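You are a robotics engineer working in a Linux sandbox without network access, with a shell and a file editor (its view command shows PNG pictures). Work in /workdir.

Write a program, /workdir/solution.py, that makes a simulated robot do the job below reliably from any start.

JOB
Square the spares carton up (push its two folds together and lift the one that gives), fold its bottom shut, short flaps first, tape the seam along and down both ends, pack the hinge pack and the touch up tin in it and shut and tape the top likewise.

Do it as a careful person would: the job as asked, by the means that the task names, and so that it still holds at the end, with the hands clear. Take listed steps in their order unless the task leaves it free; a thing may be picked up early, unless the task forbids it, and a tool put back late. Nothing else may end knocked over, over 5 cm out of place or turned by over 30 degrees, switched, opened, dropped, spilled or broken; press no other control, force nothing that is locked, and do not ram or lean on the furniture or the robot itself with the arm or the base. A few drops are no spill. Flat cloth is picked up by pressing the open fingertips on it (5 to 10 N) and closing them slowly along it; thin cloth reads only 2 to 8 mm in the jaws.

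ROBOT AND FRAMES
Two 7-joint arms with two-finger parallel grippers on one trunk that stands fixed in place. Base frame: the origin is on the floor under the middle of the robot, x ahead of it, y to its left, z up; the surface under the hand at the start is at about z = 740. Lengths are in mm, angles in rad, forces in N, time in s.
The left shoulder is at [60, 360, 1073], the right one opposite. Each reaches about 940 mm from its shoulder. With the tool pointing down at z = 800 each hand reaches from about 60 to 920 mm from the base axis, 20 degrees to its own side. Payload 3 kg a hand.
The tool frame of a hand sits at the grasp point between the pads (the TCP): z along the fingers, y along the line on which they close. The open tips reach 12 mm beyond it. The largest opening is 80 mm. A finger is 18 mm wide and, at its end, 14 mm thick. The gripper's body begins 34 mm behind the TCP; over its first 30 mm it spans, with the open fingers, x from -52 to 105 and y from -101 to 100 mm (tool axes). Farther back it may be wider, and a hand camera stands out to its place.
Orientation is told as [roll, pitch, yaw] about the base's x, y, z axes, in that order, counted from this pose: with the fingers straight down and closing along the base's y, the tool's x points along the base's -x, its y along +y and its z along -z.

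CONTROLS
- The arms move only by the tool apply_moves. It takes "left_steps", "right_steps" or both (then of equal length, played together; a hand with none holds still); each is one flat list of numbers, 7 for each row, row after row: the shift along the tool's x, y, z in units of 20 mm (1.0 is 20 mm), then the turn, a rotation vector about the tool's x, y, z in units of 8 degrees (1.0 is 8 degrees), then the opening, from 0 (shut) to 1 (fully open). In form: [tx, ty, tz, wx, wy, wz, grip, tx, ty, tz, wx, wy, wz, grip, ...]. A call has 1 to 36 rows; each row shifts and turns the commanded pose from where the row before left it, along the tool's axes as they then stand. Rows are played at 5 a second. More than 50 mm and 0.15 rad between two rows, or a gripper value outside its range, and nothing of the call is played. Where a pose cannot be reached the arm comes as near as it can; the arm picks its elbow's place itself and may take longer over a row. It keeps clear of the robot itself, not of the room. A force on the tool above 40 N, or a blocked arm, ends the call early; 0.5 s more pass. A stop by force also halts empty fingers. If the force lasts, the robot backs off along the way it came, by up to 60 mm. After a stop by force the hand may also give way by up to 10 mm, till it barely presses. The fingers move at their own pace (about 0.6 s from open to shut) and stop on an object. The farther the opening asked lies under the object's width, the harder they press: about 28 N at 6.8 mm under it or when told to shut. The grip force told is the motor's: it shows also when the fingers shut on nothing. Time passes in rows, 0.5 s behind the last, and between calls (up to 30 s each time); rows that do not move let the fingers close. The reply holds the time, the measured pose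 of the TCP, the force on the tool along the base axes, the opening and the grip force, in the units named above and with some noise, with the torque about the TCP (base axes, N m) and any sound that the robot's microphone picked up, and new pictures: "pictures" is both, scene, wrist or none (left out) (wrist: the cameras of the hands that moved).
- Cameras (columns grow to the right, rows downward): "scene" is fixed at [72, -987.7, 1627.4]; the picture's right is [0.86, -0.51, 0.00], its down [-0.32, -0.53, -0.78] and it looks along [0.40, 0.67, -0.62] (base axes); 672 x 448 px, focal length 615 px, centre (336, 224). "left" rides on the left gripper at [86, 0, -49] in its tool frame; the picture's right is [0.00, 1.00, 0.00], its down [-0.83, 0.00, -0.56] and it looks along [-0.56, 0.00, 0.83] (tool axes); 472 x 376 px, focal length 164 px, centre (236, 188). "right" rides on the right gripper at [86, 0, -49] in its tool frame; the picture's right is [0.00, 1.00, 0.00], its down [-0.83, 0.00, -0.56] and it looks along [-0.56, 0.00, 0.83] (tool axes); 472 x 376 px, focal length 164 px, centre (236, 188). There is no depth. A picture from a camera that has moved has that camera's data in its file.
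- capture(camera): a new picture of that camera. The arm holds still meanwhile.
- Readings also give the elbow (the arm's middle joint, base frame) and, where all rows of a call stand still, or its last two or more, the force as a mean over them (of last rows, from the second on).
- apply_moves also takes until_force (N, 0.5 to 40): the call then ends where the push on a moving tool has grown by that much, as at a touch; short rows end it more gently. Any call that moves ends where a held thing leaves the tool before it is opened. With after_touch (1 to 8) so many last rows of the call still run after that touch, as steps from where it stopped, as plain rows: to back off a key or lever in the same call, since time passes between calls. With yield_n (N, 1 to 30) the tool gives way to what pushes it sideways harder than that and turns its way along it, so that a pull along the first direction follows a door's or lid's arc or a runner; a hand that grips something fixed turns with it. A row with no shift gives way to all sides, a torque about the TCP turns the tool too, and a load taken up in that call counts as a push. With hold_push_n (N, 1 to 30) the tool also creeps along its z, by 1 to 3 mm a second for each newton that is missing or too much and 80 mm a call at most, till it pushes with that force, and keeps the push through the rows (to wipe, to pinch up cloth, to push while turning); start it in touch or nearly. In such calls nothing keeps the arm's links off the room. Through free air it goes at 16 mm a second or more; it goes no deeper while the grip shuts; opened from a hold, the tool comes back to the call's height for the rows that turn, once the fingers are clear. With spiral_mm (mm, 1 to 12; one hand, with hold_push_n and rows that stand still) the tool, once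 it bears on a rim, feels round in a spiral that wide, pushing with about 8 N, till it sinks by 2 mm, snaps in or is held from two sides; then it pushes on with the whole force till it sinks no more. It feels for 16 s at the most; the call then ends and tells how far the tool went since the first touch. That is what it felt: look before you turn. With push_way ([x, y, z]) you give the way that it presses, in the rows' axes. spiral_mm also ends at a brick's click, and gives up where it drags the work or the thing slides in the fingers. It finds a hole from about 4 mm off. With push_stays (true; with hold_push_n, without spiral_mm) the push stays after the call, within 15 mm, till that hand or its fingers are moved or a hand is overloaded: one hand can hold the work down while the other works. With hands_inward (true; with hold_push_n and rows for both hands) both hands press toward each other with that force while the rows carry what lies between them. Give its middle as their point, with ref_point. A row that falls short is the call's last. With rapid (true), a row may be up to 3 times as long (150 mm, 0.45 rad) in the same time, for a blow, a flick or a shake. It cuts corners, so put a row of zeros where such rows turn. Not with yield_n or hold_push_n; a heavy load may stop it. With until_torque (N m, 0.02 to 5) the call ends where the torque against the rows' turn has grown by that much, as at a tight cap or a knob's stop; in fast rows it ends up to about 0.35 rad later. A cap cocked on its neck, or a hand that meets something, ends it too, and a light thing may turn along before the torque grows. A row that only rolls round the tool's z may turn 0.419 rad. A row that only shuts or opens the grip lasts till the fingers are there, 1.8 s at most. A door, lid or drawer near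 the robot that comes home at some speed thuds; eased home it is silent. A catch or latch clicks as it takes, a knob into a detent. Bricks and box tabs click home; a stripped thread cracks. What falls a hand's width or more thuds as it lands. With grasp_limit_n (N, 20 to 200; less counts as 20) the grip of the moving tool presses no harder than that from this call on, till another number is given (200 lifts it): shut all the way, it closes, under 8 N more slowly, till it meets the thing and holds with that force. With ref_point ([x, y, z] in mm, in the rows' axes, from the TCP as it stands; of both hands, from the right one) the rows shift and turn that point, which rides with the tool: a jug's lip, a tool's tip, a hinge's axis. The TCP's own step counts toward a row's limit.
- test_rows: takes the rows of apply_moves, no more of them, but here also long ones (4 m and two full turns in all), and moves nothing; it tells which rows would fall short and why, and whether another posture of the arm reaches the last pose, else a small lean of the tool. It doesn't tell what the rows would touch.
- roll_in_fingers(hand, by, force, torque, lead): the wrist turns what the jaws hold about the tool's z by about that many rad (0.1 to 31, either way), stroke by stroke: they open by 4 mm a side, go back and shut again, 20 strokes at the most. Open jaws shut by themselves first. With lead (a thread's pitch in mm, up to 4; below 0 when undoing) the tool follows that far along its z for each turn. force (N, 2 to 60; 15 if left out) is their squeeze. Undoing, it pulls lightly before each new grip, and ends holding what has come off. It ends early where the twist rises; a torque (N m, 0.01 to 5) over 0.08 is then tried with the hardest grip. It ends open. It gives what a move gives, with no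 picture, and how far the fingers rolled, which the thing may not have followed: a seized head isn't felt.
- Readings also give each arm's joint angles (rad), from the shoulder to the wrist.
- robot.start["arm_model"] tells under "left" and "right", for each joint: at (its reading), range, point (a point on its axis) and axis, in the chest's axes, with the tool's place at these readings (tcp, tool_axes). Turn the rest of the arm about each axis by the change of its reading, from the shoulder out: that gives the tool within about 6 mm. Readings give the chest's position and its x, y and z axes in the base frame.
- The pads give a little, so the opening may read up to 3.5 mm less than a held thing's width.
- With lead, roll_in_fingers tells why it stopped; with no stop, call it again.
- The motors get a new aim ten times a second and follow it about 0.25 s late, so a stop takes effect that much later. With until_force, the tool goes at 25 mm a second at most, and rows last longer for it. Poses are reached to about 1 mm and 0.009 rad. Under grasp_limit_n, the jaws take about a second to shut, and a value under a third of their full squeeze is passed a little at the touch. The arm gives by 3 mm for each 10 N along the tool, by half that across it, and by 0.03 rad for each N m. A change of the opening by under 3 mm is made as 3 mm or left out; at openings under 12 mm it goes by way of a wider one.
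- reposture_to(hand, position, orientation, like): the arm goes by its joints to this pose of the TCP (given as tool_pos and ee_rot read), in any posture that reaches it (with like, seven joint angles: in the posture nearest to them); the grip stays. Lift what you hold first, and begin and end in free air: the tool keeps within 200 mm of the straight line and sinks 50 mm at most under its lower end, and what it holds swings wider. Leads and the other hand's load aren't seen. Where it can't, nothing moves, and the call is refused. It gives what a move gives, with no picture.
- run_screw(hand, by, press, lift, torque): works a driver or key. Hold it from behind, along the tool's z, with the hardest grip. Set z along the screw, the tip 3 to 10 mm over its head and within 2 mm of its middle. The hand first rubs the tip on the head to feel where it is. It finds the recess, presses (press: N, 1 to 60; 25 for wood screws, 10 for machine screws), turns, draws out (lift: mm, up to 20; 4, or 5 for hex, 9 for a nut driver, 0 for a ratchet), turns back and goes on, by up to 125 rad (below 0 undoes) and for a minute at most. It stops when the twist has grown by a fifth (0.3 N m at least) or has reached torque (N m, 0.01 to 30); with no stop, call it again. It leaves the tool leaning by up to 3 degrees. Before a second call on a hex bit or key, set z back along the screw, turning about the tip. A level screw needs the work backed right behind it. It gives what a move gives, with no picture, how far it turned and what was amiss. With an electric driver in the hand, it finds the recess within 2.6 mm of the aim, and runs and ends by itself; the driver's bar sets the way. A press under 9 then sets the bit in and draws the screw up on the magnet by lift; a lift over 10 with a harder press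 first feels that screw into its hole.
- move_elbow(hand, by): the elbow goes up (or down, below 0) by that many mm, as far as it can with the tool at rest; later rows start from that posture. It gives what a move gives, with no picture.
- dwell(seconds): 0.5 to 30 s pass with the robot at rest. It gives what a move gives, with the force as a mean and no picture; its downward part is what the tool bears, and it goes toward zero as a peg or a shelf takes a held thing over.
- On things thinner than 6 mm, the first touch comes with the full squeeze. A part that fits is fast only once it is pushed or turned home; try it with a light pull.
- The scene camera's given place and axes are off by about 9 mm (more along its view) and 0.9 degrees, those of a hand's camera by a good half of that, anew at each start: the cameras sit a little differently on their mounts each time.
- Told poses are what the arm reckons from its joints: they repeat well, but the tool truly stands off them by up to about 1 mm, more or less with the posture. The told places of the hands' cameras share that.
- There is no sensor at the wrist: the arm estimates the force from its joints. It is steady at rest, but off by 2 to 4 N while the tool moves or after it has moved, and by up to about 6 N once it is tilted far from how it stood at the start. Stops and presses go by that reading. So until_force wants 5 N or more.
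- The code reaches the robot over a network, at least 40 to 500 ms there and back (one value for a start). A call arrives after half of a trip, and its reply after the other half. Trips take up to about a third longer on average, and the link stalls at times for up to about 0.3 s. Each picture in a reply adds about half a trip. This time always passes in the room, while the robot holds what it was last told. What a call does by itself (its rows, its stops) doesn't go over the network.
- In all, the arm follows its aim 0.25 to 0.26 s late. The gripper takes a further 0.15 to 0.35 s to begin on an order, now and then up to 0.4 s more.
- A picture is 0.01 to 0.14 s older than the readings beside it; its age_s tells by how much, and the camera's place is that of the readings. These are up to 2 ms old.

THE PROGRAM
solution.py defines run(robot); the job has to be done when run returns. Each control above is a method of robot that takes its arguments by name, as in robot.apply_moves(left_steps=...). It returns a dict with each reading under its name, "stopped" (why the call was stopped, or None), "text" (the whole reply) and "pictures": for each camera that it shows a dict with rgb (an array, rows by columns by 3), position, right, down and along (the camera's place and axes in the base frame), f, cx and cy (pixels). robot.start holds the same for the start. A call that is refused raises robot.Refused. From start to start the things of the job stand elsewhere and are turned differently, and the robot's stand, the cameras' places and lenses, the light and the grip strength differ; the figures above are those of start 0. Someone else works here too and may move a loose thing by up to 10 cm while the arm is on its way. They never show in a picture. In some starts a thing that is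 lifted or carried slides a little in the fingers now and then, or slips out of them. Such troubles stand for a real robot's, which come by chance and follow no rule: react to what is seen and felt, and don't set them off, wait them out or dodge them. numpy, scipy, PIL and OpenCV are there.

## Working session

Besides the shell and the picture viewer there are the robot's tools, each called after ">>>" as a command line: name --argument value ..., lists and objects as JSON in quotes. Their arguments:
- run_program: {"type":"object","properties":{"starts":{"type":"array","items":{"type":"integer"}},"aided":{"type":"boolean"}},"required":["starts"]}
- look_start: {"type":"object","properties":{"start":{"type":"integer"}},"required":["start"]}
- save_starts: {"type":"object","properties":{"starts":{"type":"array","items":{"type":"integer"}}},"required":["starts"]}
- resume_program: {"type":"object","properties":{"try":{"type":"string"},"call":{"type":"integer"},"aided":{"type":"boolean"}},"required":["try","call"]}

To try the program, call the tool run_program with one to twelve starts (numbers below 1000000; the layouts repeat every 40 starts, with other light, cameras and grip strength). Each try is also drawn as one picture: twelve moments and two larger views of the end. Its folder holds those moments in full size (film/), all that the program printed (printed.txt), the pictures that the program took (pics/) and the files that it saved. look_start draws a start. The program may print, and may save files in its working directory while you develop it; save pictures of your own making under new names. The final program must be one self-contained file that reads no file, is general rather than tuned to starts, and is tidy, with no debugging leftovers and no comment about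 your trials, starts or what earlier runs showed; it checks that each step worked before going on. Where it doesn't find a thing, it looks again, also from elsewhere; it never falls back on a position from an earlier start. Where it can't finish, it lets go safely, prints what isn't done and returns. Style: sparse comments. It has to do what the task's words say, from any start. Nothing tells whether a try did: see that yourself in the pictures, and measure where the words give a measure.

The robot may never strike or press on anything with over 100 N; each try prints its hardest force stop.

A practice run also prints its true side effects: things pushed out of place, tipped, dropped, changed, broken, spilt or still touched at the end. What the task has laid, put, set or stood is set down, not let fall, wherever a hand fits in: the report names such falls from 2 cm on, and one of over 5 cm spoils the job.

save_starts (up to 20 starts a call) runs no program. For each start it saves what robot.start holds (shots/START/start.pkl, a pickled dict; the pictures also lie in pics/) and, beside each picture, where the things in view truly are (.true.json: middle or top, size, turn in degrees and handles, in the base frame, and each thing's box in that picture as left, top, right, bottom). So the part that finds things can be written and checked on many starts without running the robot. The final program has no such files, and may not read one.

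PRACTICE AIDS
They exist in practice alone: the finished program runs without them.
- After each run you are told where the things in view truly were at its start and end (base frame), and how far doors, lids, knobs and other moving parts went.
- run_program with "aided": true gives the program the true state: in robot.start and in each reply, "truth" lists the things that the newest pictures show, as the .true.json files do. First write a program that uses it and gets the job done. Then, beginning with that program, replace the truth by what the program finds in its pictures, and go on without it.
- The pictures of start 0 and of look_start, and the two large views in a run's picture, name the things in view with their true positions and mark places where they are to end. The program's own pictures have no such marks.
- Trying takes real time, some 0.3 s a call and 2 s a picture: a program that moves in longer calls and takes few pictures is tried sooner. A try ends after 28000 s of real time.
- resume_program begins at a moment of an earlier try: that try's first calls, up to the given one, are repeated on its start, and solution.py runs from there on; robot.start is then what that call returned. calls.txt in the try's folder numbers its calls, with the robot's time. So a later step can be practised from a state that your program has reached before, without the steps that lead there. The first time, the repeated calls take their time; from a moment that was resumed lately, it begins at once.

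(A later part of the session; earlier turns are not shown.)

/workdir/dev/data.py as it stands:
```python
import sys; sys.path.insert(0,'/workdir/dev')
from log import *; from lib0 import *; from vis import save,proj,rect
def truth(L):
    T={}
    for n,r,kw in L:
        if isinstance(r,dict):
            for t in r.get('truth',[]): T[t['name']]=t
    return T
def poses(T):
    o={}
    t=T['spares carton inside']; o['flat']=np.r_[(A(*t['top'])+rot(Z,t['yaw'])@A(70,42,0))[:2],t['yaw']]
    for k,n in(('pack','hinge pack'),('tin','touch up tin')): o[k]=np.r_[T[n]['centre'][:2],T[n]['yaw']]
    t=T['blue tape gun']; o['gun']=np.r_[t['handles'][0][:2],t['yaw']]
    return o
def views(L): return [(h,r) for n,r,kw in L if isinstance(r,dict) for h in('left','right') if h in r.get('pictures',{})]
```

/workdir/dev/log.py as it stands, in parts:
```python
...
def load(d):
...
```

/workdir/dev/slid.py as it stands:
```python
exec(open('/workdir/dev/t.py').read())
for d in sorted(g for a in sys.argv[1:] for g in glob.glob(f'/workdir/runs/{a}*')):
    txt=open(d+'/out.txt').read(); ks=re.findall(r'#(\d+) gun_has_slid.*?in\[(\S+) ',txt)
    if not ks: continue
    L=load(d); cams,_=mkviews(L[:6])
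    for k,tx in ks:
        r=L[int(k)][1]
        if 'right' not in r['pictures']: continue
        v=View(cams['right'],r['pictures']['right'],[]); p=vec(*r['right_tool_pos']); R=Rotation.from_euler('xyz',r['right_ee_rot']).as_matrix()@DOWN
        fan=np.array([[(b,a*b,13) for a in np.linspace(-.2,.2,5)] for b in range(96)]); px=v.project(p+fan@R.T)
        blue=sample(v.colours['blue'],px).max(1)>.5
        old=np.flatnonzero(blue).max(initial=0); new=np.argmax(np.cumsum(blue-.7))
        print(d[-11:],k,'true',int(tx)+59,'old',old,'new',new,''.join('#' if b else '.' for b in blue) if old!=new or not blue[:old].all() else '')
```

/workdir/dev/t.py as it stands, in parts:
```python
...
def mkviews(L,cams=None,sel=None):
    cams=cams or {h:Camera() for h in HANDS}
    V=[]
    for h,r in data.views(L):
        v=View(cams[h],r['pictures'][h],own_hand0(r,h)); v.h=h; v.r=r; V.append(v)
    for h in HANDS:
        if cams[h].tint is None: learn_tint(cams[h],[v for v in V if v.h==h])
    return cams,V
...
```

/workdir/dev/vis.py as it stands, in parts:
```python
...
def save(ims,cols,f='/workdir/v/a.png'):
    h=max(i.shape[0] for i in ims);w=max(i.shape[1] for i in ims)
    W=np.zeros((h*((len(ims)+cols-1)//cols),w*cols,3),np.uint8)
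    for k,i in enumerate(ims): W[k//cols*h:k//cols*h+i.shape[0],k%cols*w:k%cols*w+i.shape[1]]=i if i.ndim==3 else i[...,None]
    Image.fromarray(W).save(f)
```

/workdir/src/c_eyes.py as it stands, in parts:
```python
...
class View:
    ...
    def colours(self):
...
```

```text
truly, at the start (base frame, mm): spares carton middle [686.0, -29.0, 742.0], turned -109.0 degrees; hinge pack middle [835.0, 118.0, 760.0], turned -2.0 degrees; spares carton inside top [646.0, -15.0, 813.0], turned -109.0 degrees; touch up tin middle [831.0, 266.0, 769.0], turned -73.0 degrees; spares carton back wall middle [641.0, -161.0, 751.0], turned to 178.0 degrees (shut 90.0, open 0.0); spares carton back bottom flap middle [561.0, -134.0, 751.0], turned to 0.0 degrees (shut 90.0, open 0.0); spares carton right bottom flap middle [555.0, -163.0, 744.0], turned to -0.0 degrees (shut 90.0, open 0.0); spares carton back top flap middle [720.0, -188.0, 751.0], turned to 0.0 degrees (shut 90.0, open 0.0); spares carton front bottom flap middle [607.0, -1.0, 742.0], turned to 0.0 degrees (shut 90.0, open 0.0); spares carton left wall middle [696.0, 0.0, 748.0], turned to 2.0 degrees (shut 90.0, open 0.0); spares carton left bottom flap middle [620.0, 26.0, 748.0], turned to 0.0 degrees (shut 90.0, open 0.0); thumb screw middle [585.0, 510.0, 758.0], turned -90.0 degrees; spares carton front top flap middle [765.0, -56.0, 742.0], turned to 0.0 degrees (shut 90.0, open 0.0); circuit breaker middle [685.0, 425.0, 778.0], turned -90.0 degrees; spares carton left top flap middle [772.0, -26.0, 748.0], turned to 0.0 degrees (shut 90.0, open 0.0); circuit breaker middle [685.0, 475.0, 778.0], turned -90.0 degrees
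truly, at the end (base frame, mm): spares carton middle [596.0, 41.0, 790.0], turned -1.0 degrees; spares carton front top flap middle [595.0, 6.0, 838.0], turned to 90.3 degrees (shut 90.0, open 0.0); spares carton back top flap middle [593.0, -67.0, 838.0], turned to 90.2 degrees (shut 90.0, open 0.0); spares carton left top flap middle [528.0, -29.0, 834.0], turned to 90.0 degrees (shut 90.0, open 0.0); spares carton right top flap middle [660.0, -32.0, 834.0], turned to 90.0 degrees (shut 90.0, open 0.0); spares carton back wall middle [592.0, -102.0, 790.0], turned to 90.2 degrees (shut 90.0, open 0.0); spares carton left wall middle [492.0, -28.0, 790.0], turned to 89.8 degrees (shut 90.0, open 0.0); spares carton right wall middle [696.0, -33.0, 790.0], turned to 89.8 degrees (shut 90.0, open 0.0); circuit breaker middle [685.0, 425.0, 778.0], turned -90.0 degrees; blue tape gun middle [713.0, -480.0, 769.0], turned 7.0 degrees
truly, parts that move: spares carton back wall turns from 90 (shut) to 0 (open) degrees: 178 at the start, 76.7 to 178 on the way, 90.2 at the end; spares carton back bottom flap turns from 90 (shut) to 0 (open) degrees: 0 at the start, 0 to 90.3 on the way, 90 at the end; spares carton right bottom flap turns from 90 (shut) to 0 (open) degrees: -0 at the start, -0 to 93.8 on the way, 89.7 at the end; spares carton back top flap turns from 90 (shut) to 0 (open) degrees: 0 at the start, -66.9 to 90.3 on the way, 90.2 at the end; spares carton front bottom flap turns from 90 (shut) to 0 (open) degrees: 0 at the start, 0 to 90.3 on the way, 90 at the end; spares carton left wall turns from 90 (shut) to 0 (open) degrees: 2 at the start, 2 to 103.3 on the way, 89.8 at the end; spares carton left bottom flap turns from 90 (shut) to 0 (open) degrees: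 0 at the start, 0 to 94 on the way, 89.7 at the end; spares carton front top flap turns from 90 (shut) to 0 (open) degrees: 0 at the start, -67.7 to 90.3 on the way, 90.3 at the end

start 205: the program ran to its end; ended at 726 s after 301 calls; force stops 0; side effects: none; picture: runs/067_start205/film.png
truly, at the start (base frame, mm): hinge pack middle [585.0, 74.0, 760.0], turned 128.0 degrees; spares carton inside top [623.0, -140.0, 813.0], turned -123.0 degrees; touch up tin middle [775.0, 103.0, 769.0], turned 118.0 degrees; circuit breaker middle [635.0, 325.0, 778.0], turned -90.0 degrees; spares carton right wall middle [566.0, -306.0, 744.0], turned to 2.0 degrees (shut 90.0, open 0.0); spares carton back wall middle [583.0, -280.0, 751.0], turned to 178.0 degrees (shut 90.0, open 0.0); spares carton right bottom flap middle [499.0, -263.0, 744.0], turned to -0.0 degrees (shut 90.0, open 0.0); spares carton back top flap middle [653.0, -326.0, 751.0], turned to 0.0 degrees (shut 90.0, open 0.0); spares carton back bottom flap middle [512.0, -235.0, 751.0], turned to 0.0 degrees (shut 90.0, open 0.0); circuit breaker middle [635.0, 375.0, 778.0], turned -90.0 degrees; thumb screw middle [535.0, 410.0, 758.0], turned -90.0 degrees; blue tape gun middle [689.0, -462.0, 769.0], turned -3.0 degrees; fault current switch middle [635.0, 440.0, 778.0], turned -90.0 degrees; circuit breaker middle [765.0, 340.0, 778.0], turned -90.0 degrees; spares carton left bottom flap middle [607.0, -94.0, 748.0], turned to 0.0 degrees (shut 90.0, open 0.0); spares carton front top flap middle [729.0, -208.0, 742.0], turned to 0.0 degrees (shut 90.0, open 0.0)
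truly, at the end (base frame, mm): spares carton middle [594.0, 41.0, 790.0], turned 0.0 degrees; spares carton back top flap middle [595.0, -67.0, 838.0], turned to 90.3 degrees (shut 90.0, open 0.0); spares carton front top flap middle [594.0, 6.0, 838.0], turned to 90.3 degrees (shut 90.0, open 0.0); spares carton left top flap middle [529.0, -31.0, 834.0], turned to 89.9 degrees (shut 90.0, open 0.0); spares carton right top flap middle [661.0, -30.0, 834.0], turned to 89.9 degrees (shut 90.0, open 0.0); spares carton back wall middle [595.0, -102.0, 790.0], turned to 90.3 degrees (shut 90.0, open 0.0); spares carton left wall middle [493.0, -31.0, 790.0], turned to 89.7 degrees (shut 90.0, open 0.0); circuit breaker middle [635.0, 325.0, 778.0], turned -90.0 degrees; circuit breaker middle [635.0, 375.0, 778.0], turned -90.0 degrees; circuit breaker middle [765.0, 340.0, 778.0], turned -90.0 degrees; thumb screw middle [535.0, 410.0, 758.0], turned -90.0 degrees; blue tape gun middle [688.0, -467.0, 769.0], turned -3.0 degrees; circuit breaker middle [765.0, 390.0, 778.0], turned -90.0 degrees; fault current switch middle [635.0, 440.0, 778.0], turned -90.0 degrees; spares carton leaflet middle [986.0, -225.0, 873.0], turned -86.0 degrees
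truly, parts that move: spares carton right wall turns from 90 (shut) to 0 (open) degrees: 2 at the start, 2 to 100 on the way, 89.7 at the end; spares carton back wall turns from 90 (shut) to 0 (open) degrees: 178 at the start, 80 to 178 on the way, 90.3 at the end; spares carton right bottom flap turns from 90 (shut) to 0 (open) degrees: -0 at the start, -0 to 93.5 on the way, 89.7 at the end; spares carton back top flap turns from 90 (shut) to 0 (open) degrees: 0 at the start, -66.8 to 90.3 on the way, 90.3 at the end; spares carton back bottom flap turns from 90 (shut) to 0 (open) degrees: 0 at the start, 0 to 90.3 on the way, 90 at the end; spares carton left bottom flap turns from 90 (shut) to 0 (open) degrees: 0 at the start, 0 to 93.6 on the way, 89.7 at the end; spares carton front top flap turns from 90 (shut) to 0 (open) degrees: 0 at the start, -66.1 to 90.3 on the way, 90.3 at the end; spares carton front bottom flap turns from 90 (shut) to 0 (open) degrees: 0 at the start, 0 to 90.2 on the way, 90 at the end

start 206: the program ran to its end; ended at 695 s after 307 calls; force stops 0; side effects: none; picture: runs/067_start206/film.png
truly, at the start (base frame, mm): spares carton middle [673.0, 44.0, 742.0], turned -95.0 degrees; hinge pack middle [704.0, 212.0, 760.0], turned -70.0 degrees; spares carton inside top [631.0, 48.0, 813.0], turned -95.0 degrees; touch up tin middle [844.0, 286.0, 769.0], turned -85.0 degrees; spares carton back bottom flap middle [577.0, -88.0, 751.0], turned to 0.0 degrees (shut 90.0, open 0.0); spares carton back wall middle [661.0, -95.0, 751.0], turned to 178.0 degrees (shut 90.0, open 0.0); spares carton back top flap middle [745.0, -102.0, 751.0], turned to 0.0 degrees (shut 90.0, open 0.0); thumb screw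 middle [585.0, 610.0, 758.0], turned -90.0 degrees; spares carton front bottom flap middle [589.0, 52.0, 742.0], turned to 0.0 degrees (shut 90.0, open 0.0); spares carton left bottom flap middle [596.0, 81.0, 748.0], turned to 0.0 degrees (shut 90.0, open 0.0); blue tape gun middle [711.0, -331.0, 769.0], turned -5.0 degrees; spares carton left wall middle [675.0, 74.0, 748.0], turned to 2.0 degrees (shut 90.0, open 0.0); spares carton front top flap middle [756.0, 37.0, 742.0], turned to 0.0 degrees (shut 90.0, open 0.0); spares carton left top flap middle [755.0, 68.0, 748.0], turned to 0.0 degrees (shut 90.0, open 0.0); fault current switch middle [685.0, 640.0, 778.0], turned -90.0 degrees; circuit breaker middle [685.0, 575.0, 778.0], turned -90.0 degrees
truly, at the end (base frame, mm): spares carton middle [596.0, 59.0, 790.0], turned -1.0 degrees; spares carton front top flap middle [595.0, 24.0, 838.0], turned to 90.3 degrees (shut 90.0, open 0.0); spares carton back top flap middle [594.0, -49.0, 838.0], turned to 90.3 degrees (shut 90.0, open 0.0); spares carton left top flap middle [529.0, -11.0, 834.0], turned to 90.0 degrees (shut 90.0, open 0.0); spares carton right top flap middle [661.0, -14.0, 834.0], turned to 90.0 degrees (shut 90.0, open 0.0); spares carton back wall middle [594.0, -84.0, 790.0], turned to 90.2 degrees (shut 90.0, open 0.0); spares carton left wall middle [493.0, -11.0, 790.0], turned to 89.8 degrees (shut 90.0, open 0.0); blue tape gun middle [719.0, -335.0, 769.0], turned -5.0 degrees
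truly, parts that move: spares carton back bottom flap turns from 90 (shut) to 0 (open) degrees: 0 at the start, 0 to 90.3 on the way, 90 at the end; spares carton back wall turns from 90 (shut) to 0 (open) degrees: 178 at the start, 76 to 178 on the way, 90.2 at the end; spares carton back top flap turns from 90 (shut) to 0 (open) degrees: 0 at the start, -66.7 to 90.3 on the way, 90.3 at the end; spares carton front bottom flap turns from 90 (shut) to 0 (open) degrees: 0 at the start, 0 to 90.4 on the way, 90 at the end; spares carton left bottom flap turns from 90 (shut) to 0 (open) degrees: 0 at the start, 0 to 93.4 on the way, 89.7 at the end; spares carton left wall turns from 90 (shut) to 0 (open) degrees: 2 at the start, 2 to 104 on the way, 89.8 at the end; spares carton front top flap turns from 90 (shut) to 0 (open) degrees: 0 at the start, -65.6 to 90.3 on the way, 90.3 at the end; spares carton left top flap turns from 90 (shut) to 0 (open) degrees: 0 at the start, -0.9 to 92.7 on the way, 90 at the end

start 207: the program ran to its end; ended at 740 s after 320 calls; force stops 0; side effects: none; picture: runs/067_start207/film.png
truly, at the start (base frame, mm): spares carton middle [632.0, -120.0, 742.0], turned -39.0 degrees; hinge pack middle [697.0, 140.0, 760.0], turned -84.0 degrees; spares carton inside top [605.0, -153.0, 813.0], turned -39.0 degrees; touch up tin middle [524.0, 161.0, 769.0], turned 96.0 degrees; spares carton left bottom flap middle [558.0, -163.0, 748.0], turned to 0.0 degrees (shut 90.0, open 0.0); spares carton front bottom flap middle [579.0, -185.0, 742.0], turned to 0.0 degrees (shut 90.0, open 0.0); circuit breaker middle [635.0, 325.0, 778.0], turned -90.0 degrees; spares carton left wall middle [609.0, -101.0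, 748.0], turned to 2.0 degrees (shut 90.0, open 0.0); spares carton back bottom flap middle [687.0, -274.0, 751.0], turned to 0.0 degrees (shut 90.0, open 0.0); circuit breaker middle [635.0, 375.0, 778.0], turned -90.0 degrees; circuit breaker middle [765.0, 340.0, 778.0], turned -90.0 degrees; spares carton right bottom flap middle [712.0, -290.0, 744.0], turned to -0.0 degrees (shut 90.0, open 0.0); spares carton back wall middle [740.0, -209.0, 751.0], turned to 178.0 degrees (shut 90.0, open 0.0); circuit breaker middle [765.0, 390.0, 778.0], turned -90.0 degrees; fault current switch middle [635.0, 440.0, 778.0], turned -90.0 degrees; spares carton left top flap middle [659.0, -40.0, 748.0], turned to 0.0 degrees (shut 90.0, open 0.0)
truly, at the end (base frame, mm): spares carton middle [594.0, 42.0, 790.0], turned 1.0 degrees; spares carton back top flap middle [595.0, -66.0, 838.0], turned to 90.3 degrees (shut 90.0, open 0.0); spares carton front top flap middle [594.0, 6.0, 838.0], turned to 90.3 degrees (shut 90.0, open 0.0); spares carton left top flap middle [529.0, -31.0, 834.0], turned to 89.9 degrees (shut 90.0, open 0.0); spares carton right top flap middle [661.0, -29.0, 834.0], turned to 90.0 degrees (shut 90.0, open 0.0); spares carton back wall middle [596.0, -102.0, 790.0], turned to 90.2 degrees (shut 90.0, open 0.0); spares carton left wall middle [493.0, -31.0, 790.0], turned to 89.8 degrees (shut 90.0, open 0.0); circuit breaker middle [635.0, 325.0, 778.0], turned -90.0 degrees; circuit breaker middle [635.0, 375.0, 778.0], turned -90.0 degrees; circuit breaker middle [765.0, 340.0, 778.0], turned -90.0 degrees; thumb screw middle [535.0, 410.0, 758.0], turned -90.0 degrees; blue tape gun middle [709.0, -478.0, 769.0], turned 36.0 degrees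; circuit breaker middle [765.0, 390.0, 778.0], turned -90.0 degrees; fault current switch middle [635.0, 440.0, 778.0], turned -90.0 degrees
truly, parts that move: spares carton left bottom flap turns from 90 (shut) to 0 (open) degrees: 0 at the start, 0 to 93.6 on the way, 89.7 at the end; spares carton front bottom flap turns from 90 (shut) to 0 (open) degrees: 0 at the start, 0 to 90.1 on the way, 90 at the end; spares carton left wall turns from 90 (shut) to 0 (open) degrees: 2 at the start, 2 to 105.4 on the way, 89.8 at the end; spares carton back bottom flap turns from 90 (shut) to 0 (open) degrees: 0 at the start, -0.3 to 90.3 on the way, 90 at the end; spares carton right bottom flap turns from 90 (shut) to 0 (open) degrees: -0 at the start, -0.1 to 93.5 on the way, 89.7 at the end; spares carton back wall turns from 90 (shut) to 0 (open) degrees: 178 at the start, 74.6 to 178 on the way, 90.2 at the end; spares carton left top flap turns from 90 (shut) to 0 (open) degrees: 0 at the start, -0.8 to 93.3 on the way, 89.9 at the end; spares carton front top flap turns from 90 (shut) to 0 (open) degrees: 0 at the start, -67.2 to 90.3 on the way, 90.3 at the end

start 208: the program ran to its end; ended at 812 s after 301 calls; force stops 0; side effects: none; picture: runs/067_start208/film.png
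truly, at the start (base frame, mm): spares carton middle [594.0, -54.0, 742.0], turned -76.0 degrees; hinge pack middle [612.0, 112.0, 760.0], turned 103.0 degrees; spares carton inside top [554.0, -65.0, 813.0], turned -76.0 degrees; touch up tin middle [763.0, 53.0, 769.0], turned 48.0 degrees; spares carton back wall middle [629.0, -190.0, 751.0], turned to 178.0 degrees (shut 90.0, open 0.0); spares carton back bottom flap middle [548.0, -211.0, 751.0], turned to 0.0 degrees (shut 90.0, open 0.0); spares carton back top flap middle [710.0, -169.0, 751.0], turned to 0.0 degrees (shut 90.0, open 0.0); blue tape gun middle [655.0, -437.0, 769.0], turned 9.0 degrees; circuit breaker middle [635.0, 375.0, 778.0], turned -90.0 degrees; spares carton left bottom flap middle [509.0, -45.0, 748.0], turned to 0.0 degrees (shut 90.0, open 0.0); spares carton left wall middle [587.0, -25.0, 748.0], turned to 2.0 degrees (shut 90.0, open 0.0); spares carton front bottom flap middle [513.0, -75.0, 742.0], turned to 0.0 degrees (shut 90.0, open 0.0); spares carton front top flap middle [676.0, -34.0, 742.0], turned to 0.0 degrees (shut 90.0, open 0.0); thumb screw middle [535.0, 460.0, 758.0], turned -90.0 degrees; circuit breaker middle [635.0, 425.0, 778.0], turned -90.0 degrees; spares carton left top flap middle [664.0, -5.0, 748.0], turned to 0.0 degrees (shut 90.0, open 0.0)
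truly, at the end (base frame, mm): spares carton middle [595.0, 44.0, 790.0], turned 1.0 degrees; spares carton back top flap middle [596.0, -64.0, 838.0], turned to 90.3 degrees (shut 90.0, open 0.0); spares carton front top flap middle [595.0, 8.0, 838.0], turned to 90.3 degrees (shut 90.0, open 0.0); spares carton left top flap middle [530.0, -29.0, 834.0], turned to 89.9 degrees (shut 90.0, open 0.0); spares carton right top flap middle [662.0, -27.0, 834.0], turned to 89.9 degrees (shut 90.0, open 0.0); spares carton back wall middle [597.0, -100.0, 790.0], turned to 90.2 degrees (shut 90.0, open 0.0); spares carton left wall middle [494.0, -29.0, 790.0], turned to 89.8 degrees (shut 90.0, open 0.0); circuit breaker middle [635.0, 375.0, 778.0], turned -90.0 degrees; blue tape gun middle [654.0, -442.0, 769.0], turned 8.0 degrees; circuit breaker middle [635.0, 425.0, 778.0], turned -90.0 degrees; spares carton leaflet middle [969.0, -148.0, 873.0], turned -90.0 degrees; circuit breaker middle [765.0, 390.0, 778.0], turned -90.0 degrees; thumb screw middle [535.0, 460.0, 758.0], turned -90.0 degrees
truly, parts that move: spares carton back wall turns from 90 (shut) to 0 (open) degrees: 178 at the start, 77.1 to 178 on the way, 90.2 at the end; spares carton back bottom flap turns from 90 (shut) to 0 (open) degrees: 0 at the start, 0 to 90.3 on the way, 90 at the end; spares carton back top flap turns from 90 (shut) to 0 (open) degrees: 0 at the start, -66.3 to 90.3 on the way, 90.3 at the end; spares carton left bottom flap turns from 90 (shut) to 0 (open) degrees: 0 at the start, 0 to 93.7 on the way, 89.7 at the end; spares carton left wall turns from 90 (shut) to 0 (open) degrees: 2 at the start, 2 to 102.9 on the way, 89.8 at the end; spares carton front bottom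 flap turns from 90 (shut) to 0 (open) degrees: 0 at the start, 0 to 90.3 on the way, 90 at the end; spares carton front top flap turns from 90 (shut) to 0 (open) degrees: 0 at the start, -67.4 to 90.3 on the way, 90.3 at the end; spares carton left top flap turns from 90 (shut) to 0 (open) degrees: 0 at the start, -0.7 to 93.4 on the way, 89.9 at the end

start 209: the program ran to its end; ended at 718 s after 302 calls; force stops 0; side effects: none; picture: runs/067_start209/film.png
truly, at the start (base frame, mm): spares carton middle [714.0, -93.0, 742.0], turned -80.0 degrees; hinge pack middle [678.0, 72.0, 760.0], turned 81.0 degrees; spares carton inside top [673.0, -100.0, 813.0], turned -80.0 degrees; touch up tin middle [588.0, 174.0, 769.0], turned 8.0 degrees; circuit breaker middle [685.0, 375.0, 778.0], turned -90.0 degrees; circuit breaker middle [685.0, 425.0, 778.0], turned -90.0 degrees; spares carton back bottom flap middle [655.0, -245.0, 751.0], turned to 0.0 degrees (shut 90.0, open 0.0); spares carton right bottom flap middle [664.0, -274.0, 744.0], turned to -0.0 degrees (shut 90.0, open 0.0); thumb screw middle [585.0, 460.0, 758.0], turned -90.0 degrees; circuit breaker middle [815.0, 390.0, 778.0], turned -90.0 degrees; spares carton front bottom flap middle [631.0, -108.0, 742.0], turned to 0.0 degrees (shut 90.0, open 0.0); fault current switch middle [685.0, 490.0, 778.0], turned -90.0 degrees; spares carton left bottom flap middle [630.0, -77.0, 748.0], turned to 0.0 degrees (shut 90.0, open 0.0); spares carton left wall middle [709.0, -64.0, 748.0], turned to 2.0 degrees (shut 90.0, open 0.0); circuit breaker middle [815.0, 440.0, 778.0], turned -90.0 degrees; spares carton back wall middle [738.0, -231.0, 751.0], turned to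 178.0 degrees (shut 90.0, open 0.0)
truly, at the end (base frame, mm): spares carton middle [595.0, 43.0, 790.0], turned 0.0 degrees; spares carton back top flap middle [596.0, -65.0, 838.0], turned to 90.3 degrees (shut 90.0, open 0.0); spares carton front top flap middle [595.0, 8.0, 838.0], turned to 90.3 degrees (shut 90.0, open 0.0); spares carton left top flap middle [529.0, -29.0, 834.0], turned to 90.0 degrees (shut 90.0, open 0.0); spares carton right top flap middle [662.0, -28.0, 834.0], turned to 90.0 degrees (shut 90.0, open 0.0); spares carton back wall middle [596.0, -100.0, 790.0], turned to 90.2 degrees (shut 90.0, open 0.0); spares carton left wall middle [494.0, -29.0, 790.0], turned to 89.8 degrees (shut 90.0, open 0.0); spares carton right wall middle [697.0, -28.0, 790.0], turned to 89.8 degrees (shut 90.0, open 0.0); circuit breaker middle [685.0, 375.0, 778.0], turned -90.0 degrees; blue tape gun middle [749.0, -424.0, 769.0], turned 25.0 degrees; circuit breaker middle [685.0, 425.0, 778.0], turned -90.0 degrees; thumb screw middle [585.0, 460.0, 758.0], turned -90.0 degrees; circuit breaker middle [815.0, 390.0, 778.0], turned -90.0 degrees
truly, parts that move: spares carton back bottom flap turns from 90 (shut) to 0 (open) degrees: 0 at the start, -0.2 to 90.3 on the way, 90 at the end; spares carton right bottom flap turns from 90 (shut) to 0 (open) degrees: -0 at the start, -0 to 93.9 on the way, 89.7 at the end; spares carton front bottom flap turns from 90 (shut) to 0 (open) degrees: 0 at the start, 0 to 90.2 on the way, 90 at the end; spares carton left bottom flap turns from 90 (shut) to 0 (open) degrees: 0 at the start, 0 to 93.7 on the way, 89.7 at the end; spares carton left wall turns from 90 (shut) to 0 (open) degrees: 2 at the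 start, 2 to 101.6 on the way, 89.8 at the end; spares carton back wall turns from 90 (shut) to 0 (open) degrees: 178 at the start, 78.4 to 178 on the way, 90.2 at the end; spares carton right wall turns from 90 (shut) to 0 (open) degrees: 2 at the start, 2 to 101.6 on the way, 89.8 at the end; spares carton left top flap turns from 90 (shut) to 0 (open) degrees: 0 at the start, -0.6 to 93.5 on the way, 90 at the end

start 211: the program ran to its end; ended at 785 s after 310 calls; force stops 0; side effects: none; picture: runs/067_start211/film.png
truly, at the start (base frame, mm): spares carton middle [592.0, -140.0, 742.0], turned -43.0 degrees; hinge pack middle [677.0, 12.0, 760.0], turned -94.0 degrees; spares carton inside top [563.0, -170.0, 813.0], turned -43.0 degrees; touch up tin middle [699.0, 124.0, 769.0], turned -26.0 degrees; circuit breaker middle [635.0, 325.0, 778.0], turned -90.0 degrees; circuit breaker middle [635.0, 375.0, 778.0], turned -90.0 degrees; spares carton left top flap middle [625.0, -61.0, 748.0], turned to 0.0 degrees (shut 90.0, open 0.0); thumb screw middle [535.0, 410.0, 758.0], turned -90.0 degrees; spares carton left bottom flap middle [515.0, -177.0, 748.0], turned to 0.0 degrees (shut 90.0, open 0.0); spares carton front bottom flap middle [535.0, -201.0, 742.0], turned to 0.0 degrees (shut 90.0, open 0.0); circuit breaker middle [765.0, 340.0, 778.0], turned -90.0 degrees; spares carton front top flap middle [649.0, -78.0, 742.0], turned to 0.0 degrees (shut 90.0, open 0.0); spares carton back bottom flap middle [637.0, -296.0, 751.0], turned to 0.0 degrees (shut 90.0, open 0.0); fault current switch middle [635.0, 440.0, 778.0], turned -90.0 degrees; spares carton left wall middle [570.0, -119.0, 748.0], turned to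 2.0 degrees (shut 90.0, open 0.0); circuit breaker middle [765.0, 390.0, 778.0], turned -90.0 degrees
truly, at the end (base frame, mm): spares carton middle [594.0, 42.0, 790.0], turned 0.0 degrees; spares carton back top flap middle [595.0, -66.0, 838.0], turned to 90.3 degrees (shut 90.0, open 0.0); spares carton front top flap middle [595.0, 6.0, 838.0], turned to 90.3 degrees (shut 90.0, open 0.0); spares carton left top flap middle [529.0, -30.0, 834.0], turned to 89.9 degrees (shut 90.0, open 0.0); spares carton right top flap middle [661.0, -29.0, 834.0], turned to 89.9 degrees (shut 90.0, open 0.0); spares carton back wall middle [595.0, -102.0, 790.0], turned to 90.1 degrees (shut 90.0, open 0.0); spares carton left wall middle [493.0, -30.0, 790.0], turned to 89.9 degrees (shut 90.0, open 0.0); spares carton right wall middle [697.0, -29.0, 790.0], turned to 89.9 degrees (shut 90.0, open 0.0); circuit breaker middle [635.0, 325.0, 778.0], turned -90.0 degrees; circuit breaker middle [635.0, 375.0, 778.0], turned -90.0 degrees; circuit breaker middle [765.0, 340.0, 778.0], turned -90.0 degrees; thumb screw middle [535.0, 410.0, 758.0], turned -90.0 degrees; circuit breaker middle [765.0, 390.0, 778.0], turned -90.0 degrees; fault current switch middle [635.0, 440.0, 778.0], turned -90.0 degrees; blue tape gun middle [675.0, -492.0, 769.0], turned 18.0 degrees
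truly, parts that move: spares carton left top flap turns from 90 (shut) to 0 (open) degrees: 0 at the start, -0.8 to 93.1 on the way, 89.9 at the end; spares carton left bottom flap turns from 90 (shut) to 0 (open) degrees: 0 at the start, 0 to 93.9 on the way, 89.7 at the end; spares carton front bottom flap turns from 90 (shut) to 0 (open) degrees: 0 at the start, 0 to 90.1 on the way, 90 at the end; spares carton front top flap turns from 90 (shut) to 0 (open) degrees: 0 at the start, -66.4 to 90.3 on the way, 90.3 at the end; spares carton back bottom flap turns from 90 (shut) to 0 (open) degrees: 0 at the start, 0 to 90.3 on the way, 90 at the end; spares carton left wall turns from 90 (shut) to 0 (open) degrees: 2 at the start, 2 to 104.3 on the way, 89.9 at the end; spares carton back wall turns from 90 (shut) to 0 (open) degrees: 178 at the start, 75.7 to 178 on the way, 90.1 at the end; spares carton back top flap turns from 90 (shut) to 0 (open) degrees: 0 at the start, -66.7 to 90.3 on the way, 90.3 at the end

start 212: the program ran to its end; ended at 715 s after 301 calls; force stops 0; side effects: none; picture: runs/067_start212/film.png
truly, at the start (base frame, mm): spares carton middle [700.0, 16.0, 742.0], turned -74.0 degrees; hinge pack middle [552.0, 205.0, 760.0], turned -53.0 degrees; spares carton inside top [660.0, 5.0, 813.0], turned -74.0 degrees; touch up tin middle [678.0, 184.0, 769.0], turned -151.0 degrees; circuit breaker middle [635.0, 425.0, 778.0], turned -90.0 degrees; spares carton back bottom flap middle [657.0, -141.0, 751.0], turned to 0.0 degrees (shut 90.0, open 0.0); thumb screw middle [535.0, 510.0, 758.0], turned -90.0 degrees; circuit breaker middle [635.0, 475.0, 778.0], turned -90.0 degrees; spares carton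 front bottom flap middle [619.0, -7.0, 742.0], turned to 0.0 degrees (shut 90.0, open 0.0); spares carton left bottom flap middle [615.0, 23.0, 748.0], turned to 0.0 degrees (shut 90.0, open 0.0); spares carton back wall middle [738.0, -119.0, 751.0], turned to 178.0 degrees (shut 90.0, open 0.0); fault current switch middle [635.0, 540.0, 778.0], turned -90.0 degrees; spares carton left wall middle [692.0, 45.0, 748.0], turned to 2.0 degrees (shut 90.0, open 0.0); circuit breaker middle [765.0, 440.0, 778.0], turned -90.0 degrees; blue tape gun middle [684.0, -446.0, 769.0], turned 25.0 degrees; spares carton back top flap middle [819.0, -96.0, 751.0], turned to 0.0 degrees (shut 90.0, open 0.0)
truly, at the end (base frame, mm): spares carton middle [595.0, 48.0, 790.0], turned 0.0 degrees; spares carton back top flap middle [594.0, -60.0, 838.0], turned to 90.3 degrees (shut 90.0, open 0.0); spares carton front top flap middle [594.0, 12.0, 838.0], turned to 90.3 degrees (shut 90.0, open 0.0); spares carton left top flap middle [528.0, -24.0, 834.0], turned to 90.0 degrees (shut 90.0, open 0.0); spares carton right top flap middle [661.0, -24.0, 834.0], turned to 90.0 degrees (shut 90.0, open 0.0); spares carton back wall middle [594.0, -96.0, 790.0], turned to 90.2 degrees (shut 90.0, open 0.0); spares carton left wall middle [493.0, -24.0, 790.0], turned to 89.8 degrees (shut 90.0, open 0.0); spares carton right wall middle [696.0, -25.0, 790.0], turned to 89.8 degrees (shut 90.0, open 0.0); blue tape gun middle [686.0, -447.0, 769.0], turned 25.0 degrees; circuit breaker middle [635.0, 425.0, 778.0], turned -90.0 degrees; spares carton leaflet middle [996.0, -94.0, 873.0], turned -99.0 degrees
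truly, parts that move: spares carton back bottom flap turns from 90 (shut) to 0 (open) degrees: 0 at the start, 0 to 90.3 on the way, 90 at the end; spares carton front bottom flap turns from 90 (shut) to 0 (open) degrees: 0 at the start, 0 to 90.3 on the way, 90 at the end; spares carton left bottom flap turns from 90 (shut) to 0 (open) degrees: 0 at the start, 0 to 93.7 on the way, 89.7 at the end; spares carton back wall turns from 90 (shut) to 0 (open) degrees: 178 at the start, 78.6 to 178 on the way, 90.2 at the end; spares carton left wall turns from 90 (shut) to 0 (open) degrees: 2 at the start, 2 to 101.4 on the way, 89.8 at the end; spares carton back top flap turns from 90 (shut) to 0 (open) degrees: 0 at the start, -66.4 to 90.3 on the way, 90.3 at the end; spares carton left top flap turns from 90 (shut) to 0 (open) degrees: 0 at the start, -0.7 to 93.6 on the way, 90 at the end; spares carton front top flap turns from 90 (shut) to 0 (open) degrees: 0 at the start, -66.7 to 90.3 on the way, 90.3 at the end

start 213: the program ran to its end; ended at 793 s after 318 calls; force stops 0; side effects: none; picture: runs/067_start213/film.png
truly, at the start (base frame, mm): spares carton middle [716.0, -80.0, 742.0], turned -122.0 degrees; hinge pack middle [657.0, 220.0, 760.0], turned 41.0 degrees; spares carton inside top [681.0, -57.0, 813.0], turned -122.0 degrees; touch up tin middle [724.0, 112.0, 769.0], turned -8.0 degrees; spares carton back bottom flap middle [571.0, -153.0, 751.0], turned to 0.0 degrees (shut 90.0, open 0.0); spares carton right bottom flap middle [558.0, -181.0, 744.0], turned to -0.0 degrees (shut 90.0, open 0.0); spares carton back wall middle [641.0, -198.0, 751.0], turned to 178.0 degrees (shut 90.0, open 0.0); spares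 carton back top flap middle [712.0, -243.0, 751.0], turned to 0.0 degrees (shut 90.0, open 0.0); spares carton front bottom flap middle [646.0, -35.0, 742.0], turned to 0.0 degrees (shut 90.0, open 0.0); spares carton left bottom flap middle [665.0, -12.0, 748.0], turned to 0.0 degrees (shut 90.0, open 0.0); spares carton left wall middle [732.0, -54.0, 748.0], turned to 2.0 degrees (shut 90.0, open 0.0); blue tape gun middle [659.0, -446.0, 769.0], turned 10.0 degrees; spares carton front top flap middle [787.0, -125.0, 742.0], turned to 0.0 degrees (shut 90.0, open 0.0); spares carton left top flap middle [800.0, -97.0, 748.0], turned to 0.0 degrees (shut 90.0, open 0.0); circuit breaker middle [635.0, 425.0, 778.0], turned -90.0 degrees; thumb screw middle [535.0, 510.0, 758.0], turned -90.0 degrees
truly, at the end (base frame, mm): spares carton middle [594.0, 44.0, 790.0], turned 0.0 degrees; spares carton back top flap middle [596.0, -64.0, 838.0], turned to 90.2 degrees (shut 90.0, open 0.0); spares carton front top flap middle [595.0, 9.0, 838.0], turned to 90.3 degrees (shut 90.0, open 0.0); spares carton left top flap middle [529.0, -28.0, 834.0], turned to 89.9 degrees (shut 90.0, open 0.0); spares carton right top flap middle [661.0, -27.0, 834.0], turned to 89.9 degrees (shut 90.0, open 0.0); spares carton back wall middle [596.0, -99.0, 790.0], turned to 90.2 degrees (shut 90.0, open 0.0); spares carton left wall middle [493.0, -28.0, 790.0], turned to 89.8 degrees (shut 90.0, open 0.0); blue tape gun middle [661.0, -451.0, 769.0], turned 11.0 degrees; circuit breaker middle [635.0, 425.0, 778.0], turned -90.0 degrees; spares carton leaflet middle [989.0, -140.0, 873.0], turned -90.0 degrees
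truly, parts that move: spares carton back bottom flap turns from 90 (shut) to 0 (open) degrees: 0 at the start, 0 to 90.3 on the way, 90 at the end; spares carton right bottom flap turns from 90 (shut) to 0 (open) degrees: -0 at the start, -0 to 93.6 on the way, 89.7 at the end; spares carton back wall turns from 90 (shut) to 0 (open) degrees: 178 at the start, 76.3 to 178 on the way, 90.2 at the end; spares carton back top flap turns from 90 (shut) to 0 (open) degrees: 0 at the start, -66.4 to 90.3 on the way, 90.2 at the end; spares carton front bottom flap turns from 90 (shut) to 0 (open) degrees: 0 at the start, 0 to 90.1 on the way, 90 at the end; spares carton left bottom flap turns from 90 (shut) to 0 (open) degrees: 0 at the start, 0 to 92.8 on the way, 89.7 at the end; spares carton left wall turns from 90 (shut) to 0 (open) degrees: 2 at the start, 2 to 103.7 on the way, 89.8 at the end; spares carton front top flap turns from 90 (shut) to 0 (open) degrees: 0 at the start, -66.6 to 90.3 on the way, 90.3 at the end
```

```bash
cd /workdir; python3 dev/sum.py 067 | cut -c1-190; python3 dev/slips.py 67 | cut -c1-150
```

```text
067_start201 #324 raise_elbow:597 t819 lay36 F(22, '#42 lift_fold:998') pack q0.69 e1.9 tin q0.67 e1.6 gun q0.65 e1.9 carton q0.77 e1.8
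      #247 draw_tape:1185 t648 heard: thud
      #249 The tape was not run to its end: stopped in row 3 (right hand): the force on the tool passed its limit at 54 N
067_start202 #225 back_off:590 t587 lay0 F(19, '#86 fold_long_flaps:1073') pack q0.56 e22.5 tin q0.63 e1.1 gun q0.54 e1.9 carton q0.87 e1.4
      #28 set_aside:835 t60 stopped in row 4 (left hand): the held thing left the tool; 
      #28 Could not set aside: the hand is empty.
      #117 The tape was not run to its end: the gun has slid in the fingers.
      #144 The tape was not run to its end: the gun has slid in the fingers.
      #171 The tape was not run to its end: the gun has slid in the fingers.
      #191 take_gun:873 t484 stopped in row 10 (right hand): the held thing left the tool
      #191 Could not take gun: the hand is empty.
      #210 The tape was not run to its end: the gun has slid in the fingers.
      #225 Stopped, as the step 'take gun' does not work. Still to do: shut and tape the bottom, pack the hinge pack, pac
067_start203 #287 raise_elbow:597 t666 lay36 F(19, '#92 lay:1156') pack q0.75 e1.9 tin q0.61 e2.2 gun q0.53 e3.0 carton q0.79 e2.0
067_start204 #293 raise_elbow:597 t754 lay41 F(25, '#57 fold_long_flaps:1073') pack q0.68 e1.9 tin q0.68 e1.4 gun q0.54 e1.6 carton q0.74 e2.4
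067_start205 #301 raise_elbow:597 t726 lay36 F(20, '#222 fold_long_flaps:1073') pack q0.67 e2.5 tin q0.68 e1.8 gun q0.57 e2.5 carton q0.81 e2.9
067_start206 #307 raise_elbow:597 t695 lay43 F(19, '#99 draw_tape:1192') pack q0.68 e1.6 tin q0.66 e1.6 gun q0.56 e1.7 carton q0.74 e1.8
      #183 Could not put in: the hand is empty.
067_start207 #320 raise_elbow:597 t740 lay45 F(22, '#56 lift_fold:997') pack q0.46 e3.2 tin q0.67 e1.0 gun q0.58 e3.4 carton q0.76 e1.4
      #24 Could not set aside: the hand is empty.
067_start208 #301 raise_elbow:597 t812 lay36 F(24, '#100 draw_tape:1183') pack q0.71 e2.2 tin q0.62 e1.3 gun q0.56 e1.2 carton q0.79 e2.2
067_start209 #302 raise_elbow:597 t718 lay37 F(21, '#72 fold_long_flaps:1073') pack q0.78 e2.2 tin q0.65 e1.3 gun q0.62 e2.2 carton q0.79 e1.0
067_start211 #310 raise_elbow:597 t785 lay36 F(20, '#231 fold_long_flaps:1073') pack q0.42 e1.8 tin q0.60 e1.3 gun q0.68 e1.6 carton q0.80 e2.5
      #10 Could not set aside: the hand is empty.
067_start212 #301 raise_elbow:597 t715 lay36 F(21, '#222 fold_long_flaps:1073') pack q0.68 e2.1 tin q0.62 e1.5 gun q0.58 e2.2 carton q0.80 e0.7
067_start213 #318 raise_elbow:597 t792 lay47 F(22, '#72 fold_long_flaps:1073') pack q0.70 e2.4 tin q0.68 e1.8 gun q0.61 e2.3 carton q0.75 e1.9
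067_start201 gun #241 take_gun +4s [62.  0. -1.] -> in[61 0 7] p-0 d-1
067_start201 gun #247 draw_tape +23s [60.  1.  8.] -> in[-66 -1 4] p-0 d-10
067_start201 gun #249 draw_tape +25s [-66.   0.   5.] -> in[-58 -1 3] p-0 d-11
067_start201 gun #254 put_gun_back +38s [-62.  -0.   6.] -> in[-61 2 18] p-2 d4
067_start201 gun #257 put_gun_back +48s [-60.   2.  20.] -> in[-62 -0 9] p-0 d-6
067_start202 item #28 set_aside +3s LOST ['row 4'] ['L[679 261 848]']
067_start202 gun #191 take_gun +3s LOST ['row 10'] ['R[692 -308 842]']
067_start206 gun #98 draw_tape +31s [57. 12. -3.] -> in[56 0 -3] p0 d2
067_start206 gun #263 draw_tape +33s [57. 14. -2.] -> in[55 0 -2] p0 d1
067_start206 gun #298 put_gun_back +93s [52. -6. -1.] -> in[52 -1 -5] p-0 d5
067_start207 gun #276 draw_tape +34s [55. 13. -1.] -> in[55 0 -0] p0 d-0/workdir/dev/slips.py:21: SyntaxWarning: invalid escape sequence '\['
  if 'left the tool' in l or (k=='gun' and m[2] not in('put_gun_back','turn_gun_over') and ' w2' not in l.split('R[')[1]): print(d.split('/')[-1],k,'#'+m[1],m[2],f'+{t-t0[k]}s LOST',re.findall(r'row \d+',l),re.findall('R\[[^\]]*\]' if k=='gun' else 'L\[[^\]]*\]',l))
/workdir/dev/slips.py:21: SyntaxWarning: invalid escape sequence '\['
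  if 'left the tool' in l or (k=='gun' and m[2] not in('put_gun_back','turn_gun_over') and ' w2' not in l.split('R[')[1]): print(d.split('/')[-1],k,'#'+m[1],m[2],f'+{t-t0[k]}s LOST',re.findall(r'row \d+',l),re.findall('R\[[^\]]*\]' if k=='gun' else 'L\[[^\]]*\]',l))
```

```bash
cd /workdir; python3 dev/slid.py 067 | awk '$8!=95' | cut -c1-170; sed -n '/#245 /,/#262 /p' runs/067_start201/out.txt | cut -c1-230; python3 - <<'E'
exec(open('/workdir/dev/t.py').read())
from PIL import Image
ims=[];cs=[]
for d,ks in (('067_start202',(117,123)),('067_start201',(248,250))):
    L=load('/workdir/runs/'+d); cams,_=mkviews(L[:6]); print(cams['right'].tint)
    for k in ks:
        r=L[k][1]; ims.append(r['pictures']['right']['rgb']); v=View(cams['right'],r['pictures']['right'],[]); cs.append(np.repeat((v.colours['blue']*255).astype(np.uint8)[...,None],3,2))
Image.fromarray(np.vstack([np.hstack(ims),np.hstack(cs)])).resize((1416,564)).save('/workdir/v/m.png')
E
```

```text
67_start201 248 true -7 old 50 new 11 ############......................................#.............................................
67_start201 250 true 0 old 49 new 17 ##################...............................#..............................................
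67_start201 255 true -1 old 18 new 18 
#245 draw_tape:1182 t641 L[522 -25 858] F[-1 -1 16] bbf=90 btf=83 fbf=90 ftf=84 lbf=90 ltf=89 lw=90 rbf=90 rtf=89 in[60 0 8] p0 d-1 
#246 draw_tape:1183 t643 L[523 -23 854] F[-1 4 18] w49.6 bbf=90 btf=90 fbf=90 ftf=90 lbf=90 ltf=90 lw=90 rbf=90 rtf=90 in[60 1 8] p0 d-1 in[19 2 80] t0 
#247 draw_tape:1185 t648 L[523 -23 854] F[-4 3 18] w49.4 R[794 -26 1047] F[-3 -2 -3] w21.8 bbf=90 btf=90 fbf=90 ftf=90 lbf=90 ltf=90 lw=90 rbf=90 rtf=90 in[-66 -1 4] p-0 d-10 in[19 2 80] t0 heard: thud
#248 gun_has_slid:878 t649 L[523 -23 854] F[-3 4 16] w49.4 R[793 -26 1047] F[-3 -2 -3] w21.8 bbf=90 btf=90 fbf=90 ftf=90 lbf=90 ltf=90 lw=90 rbf=90 rtf=90 in[-66 0 5] p0 d-10 in[19 2 80] t0 
#249 draw_tape:1189 t650 L[522 -25 856] F[-6 2 9] R[795 -25 1038] F[-2 -1 -4] w22.1 bbf=90 btf=88 fbf=90 ftf=88 lbf=90 ltf=90 lw=90 rbf=90 rtf=90 in[-58 -1 3] p-0 d-11 stopped in row 3 (right hand): the force on the tool passed it
The tape was not run to its end: stopped in row 3 (right hand): the force on the tool passed its limit at 54 N (the readings are from after the stop); the commanded pose is now the measured one.
#250 gun_has_slid:878 t651 L[522 -25 856] F[-4 2 7] R[795 -24 1038] F[-3 -2 -4] w21.8 bbf=90 btf=88 fbf=90 ftf=88 lbf=90 ltf=90 lw=90 rbf=90 rtf=90 in[-59 -0 4] p0 d-12 
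#251 tape:1132 t654 L[522 -25 856] F[-4 2 8] R[794 -24 1190] F[-2 -1 -4] w21.8 bbf=90 btf=88 fbf=90 ftf=88 lbf=90 ltf=90 lw=90 rbf=90 rtf=90 in[-58 -1 4] p-0 d-12 
#252 tape:1133 t657 L[522 -23 923] F[-0 -0 -1] bbf=90 btf=51 fbf=90 ftf=51 lbf=90 ltf=87 lw=90 rbf=90 rtf=87 in[-58 -0 3] p-0 d-11 
#253 tape:1134 t660 R[459 -322 1189] F[-2 -1 -4] w21.8 bbf=90 btf=51 fbf=90 ftf=51 lbf=90 ltf=87 lw=90 rbf=90 rtf=87 in[-62 -0 6] p-0 d-9 
#254 put_gun_back:889 t663 R[594 -351 937] F[-2 -1 -3] w22.1 bbf=90 btf=51 fbf=90 ftf=51 lbf=90 ltf=87 lw=90 rbf=90 rtf=87 in[-61 2 18] p-2 d4 
#255 gun_has_slid:878 t664 R[594 -352 937] F[-2 -1 -3] w22.1 bbf=90 btf=51 fbf=90 ftf=51 lbf=90 ltf=87 lw=90 rbf=90 rtf=87 in[-60 3 20] p-2 d6 
#256 put_gun_back:891 t667 R[710 -353 933] F[-2 -2 -4] w22.1 bbf=90 btf=51 fbf=90 ftf=51 lbf=90 ltf=87 lw=90 rbf=90 rtf=87 in[-60 2 20] p-2 d6 
#257 put_gun_back:892 t673 R[656 -458 772] F[-0 1 6] w21.8 bbf=90 btf=51 fbf=90 ftf=51 lbf=90 ltf=87 lw=90 rbf=90 rtf=87 in[-62 -0 9] p-0 d-6 
#258 put_gun_back:893 t676 R[656 -457 773] F[-1 -1 1] bbf=90 btf=51 fbf=90 ftf=51 lbf=90 ltf=87 lw=90 rbf=90 rtf=87 
#259 put_gun_back:894 t678 R[653 -458 838] F[0 0 -1] bbf=90 btf=51 fbf=90 ftf=51 lbf=90 ltf=87 lw=90 rbf=90 rtf=87 
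#260 hover:789 t680 R[785 -436 915] F[-2 0 0] bbf=90 btf=51 fbf=90 ftf=51 lbf=90 ltf=87 lw=90 rbf=90 rtf=87 
   SEE tape gun q0.75 [ 717.3 -450.6    9.9] {} err [ 1.3 -0.6 -0.1]
#261 hover:789 t681 R[806 -436 916] F[-3 -0 1] bbf=90 btf=51 fbf=90 ftf=51 lbf=90 ltf=87 lw=90 rbf=90 rtf=87 
   SEE tape gun q0.77 [ 717.4 -450.8    9.9] {} err [ 1.4 -0.8 -0.1]
#262 put_gun_back:899 t685 R[559 -335 1061] F[-1 0 -1] bbf=90 btf=51 fbf=90 ftf=51 lbf=90 ltf=87 lw=90 rbf=90 rtf=87 
[-0.1   0.16]
[-0.08  0.17]
```

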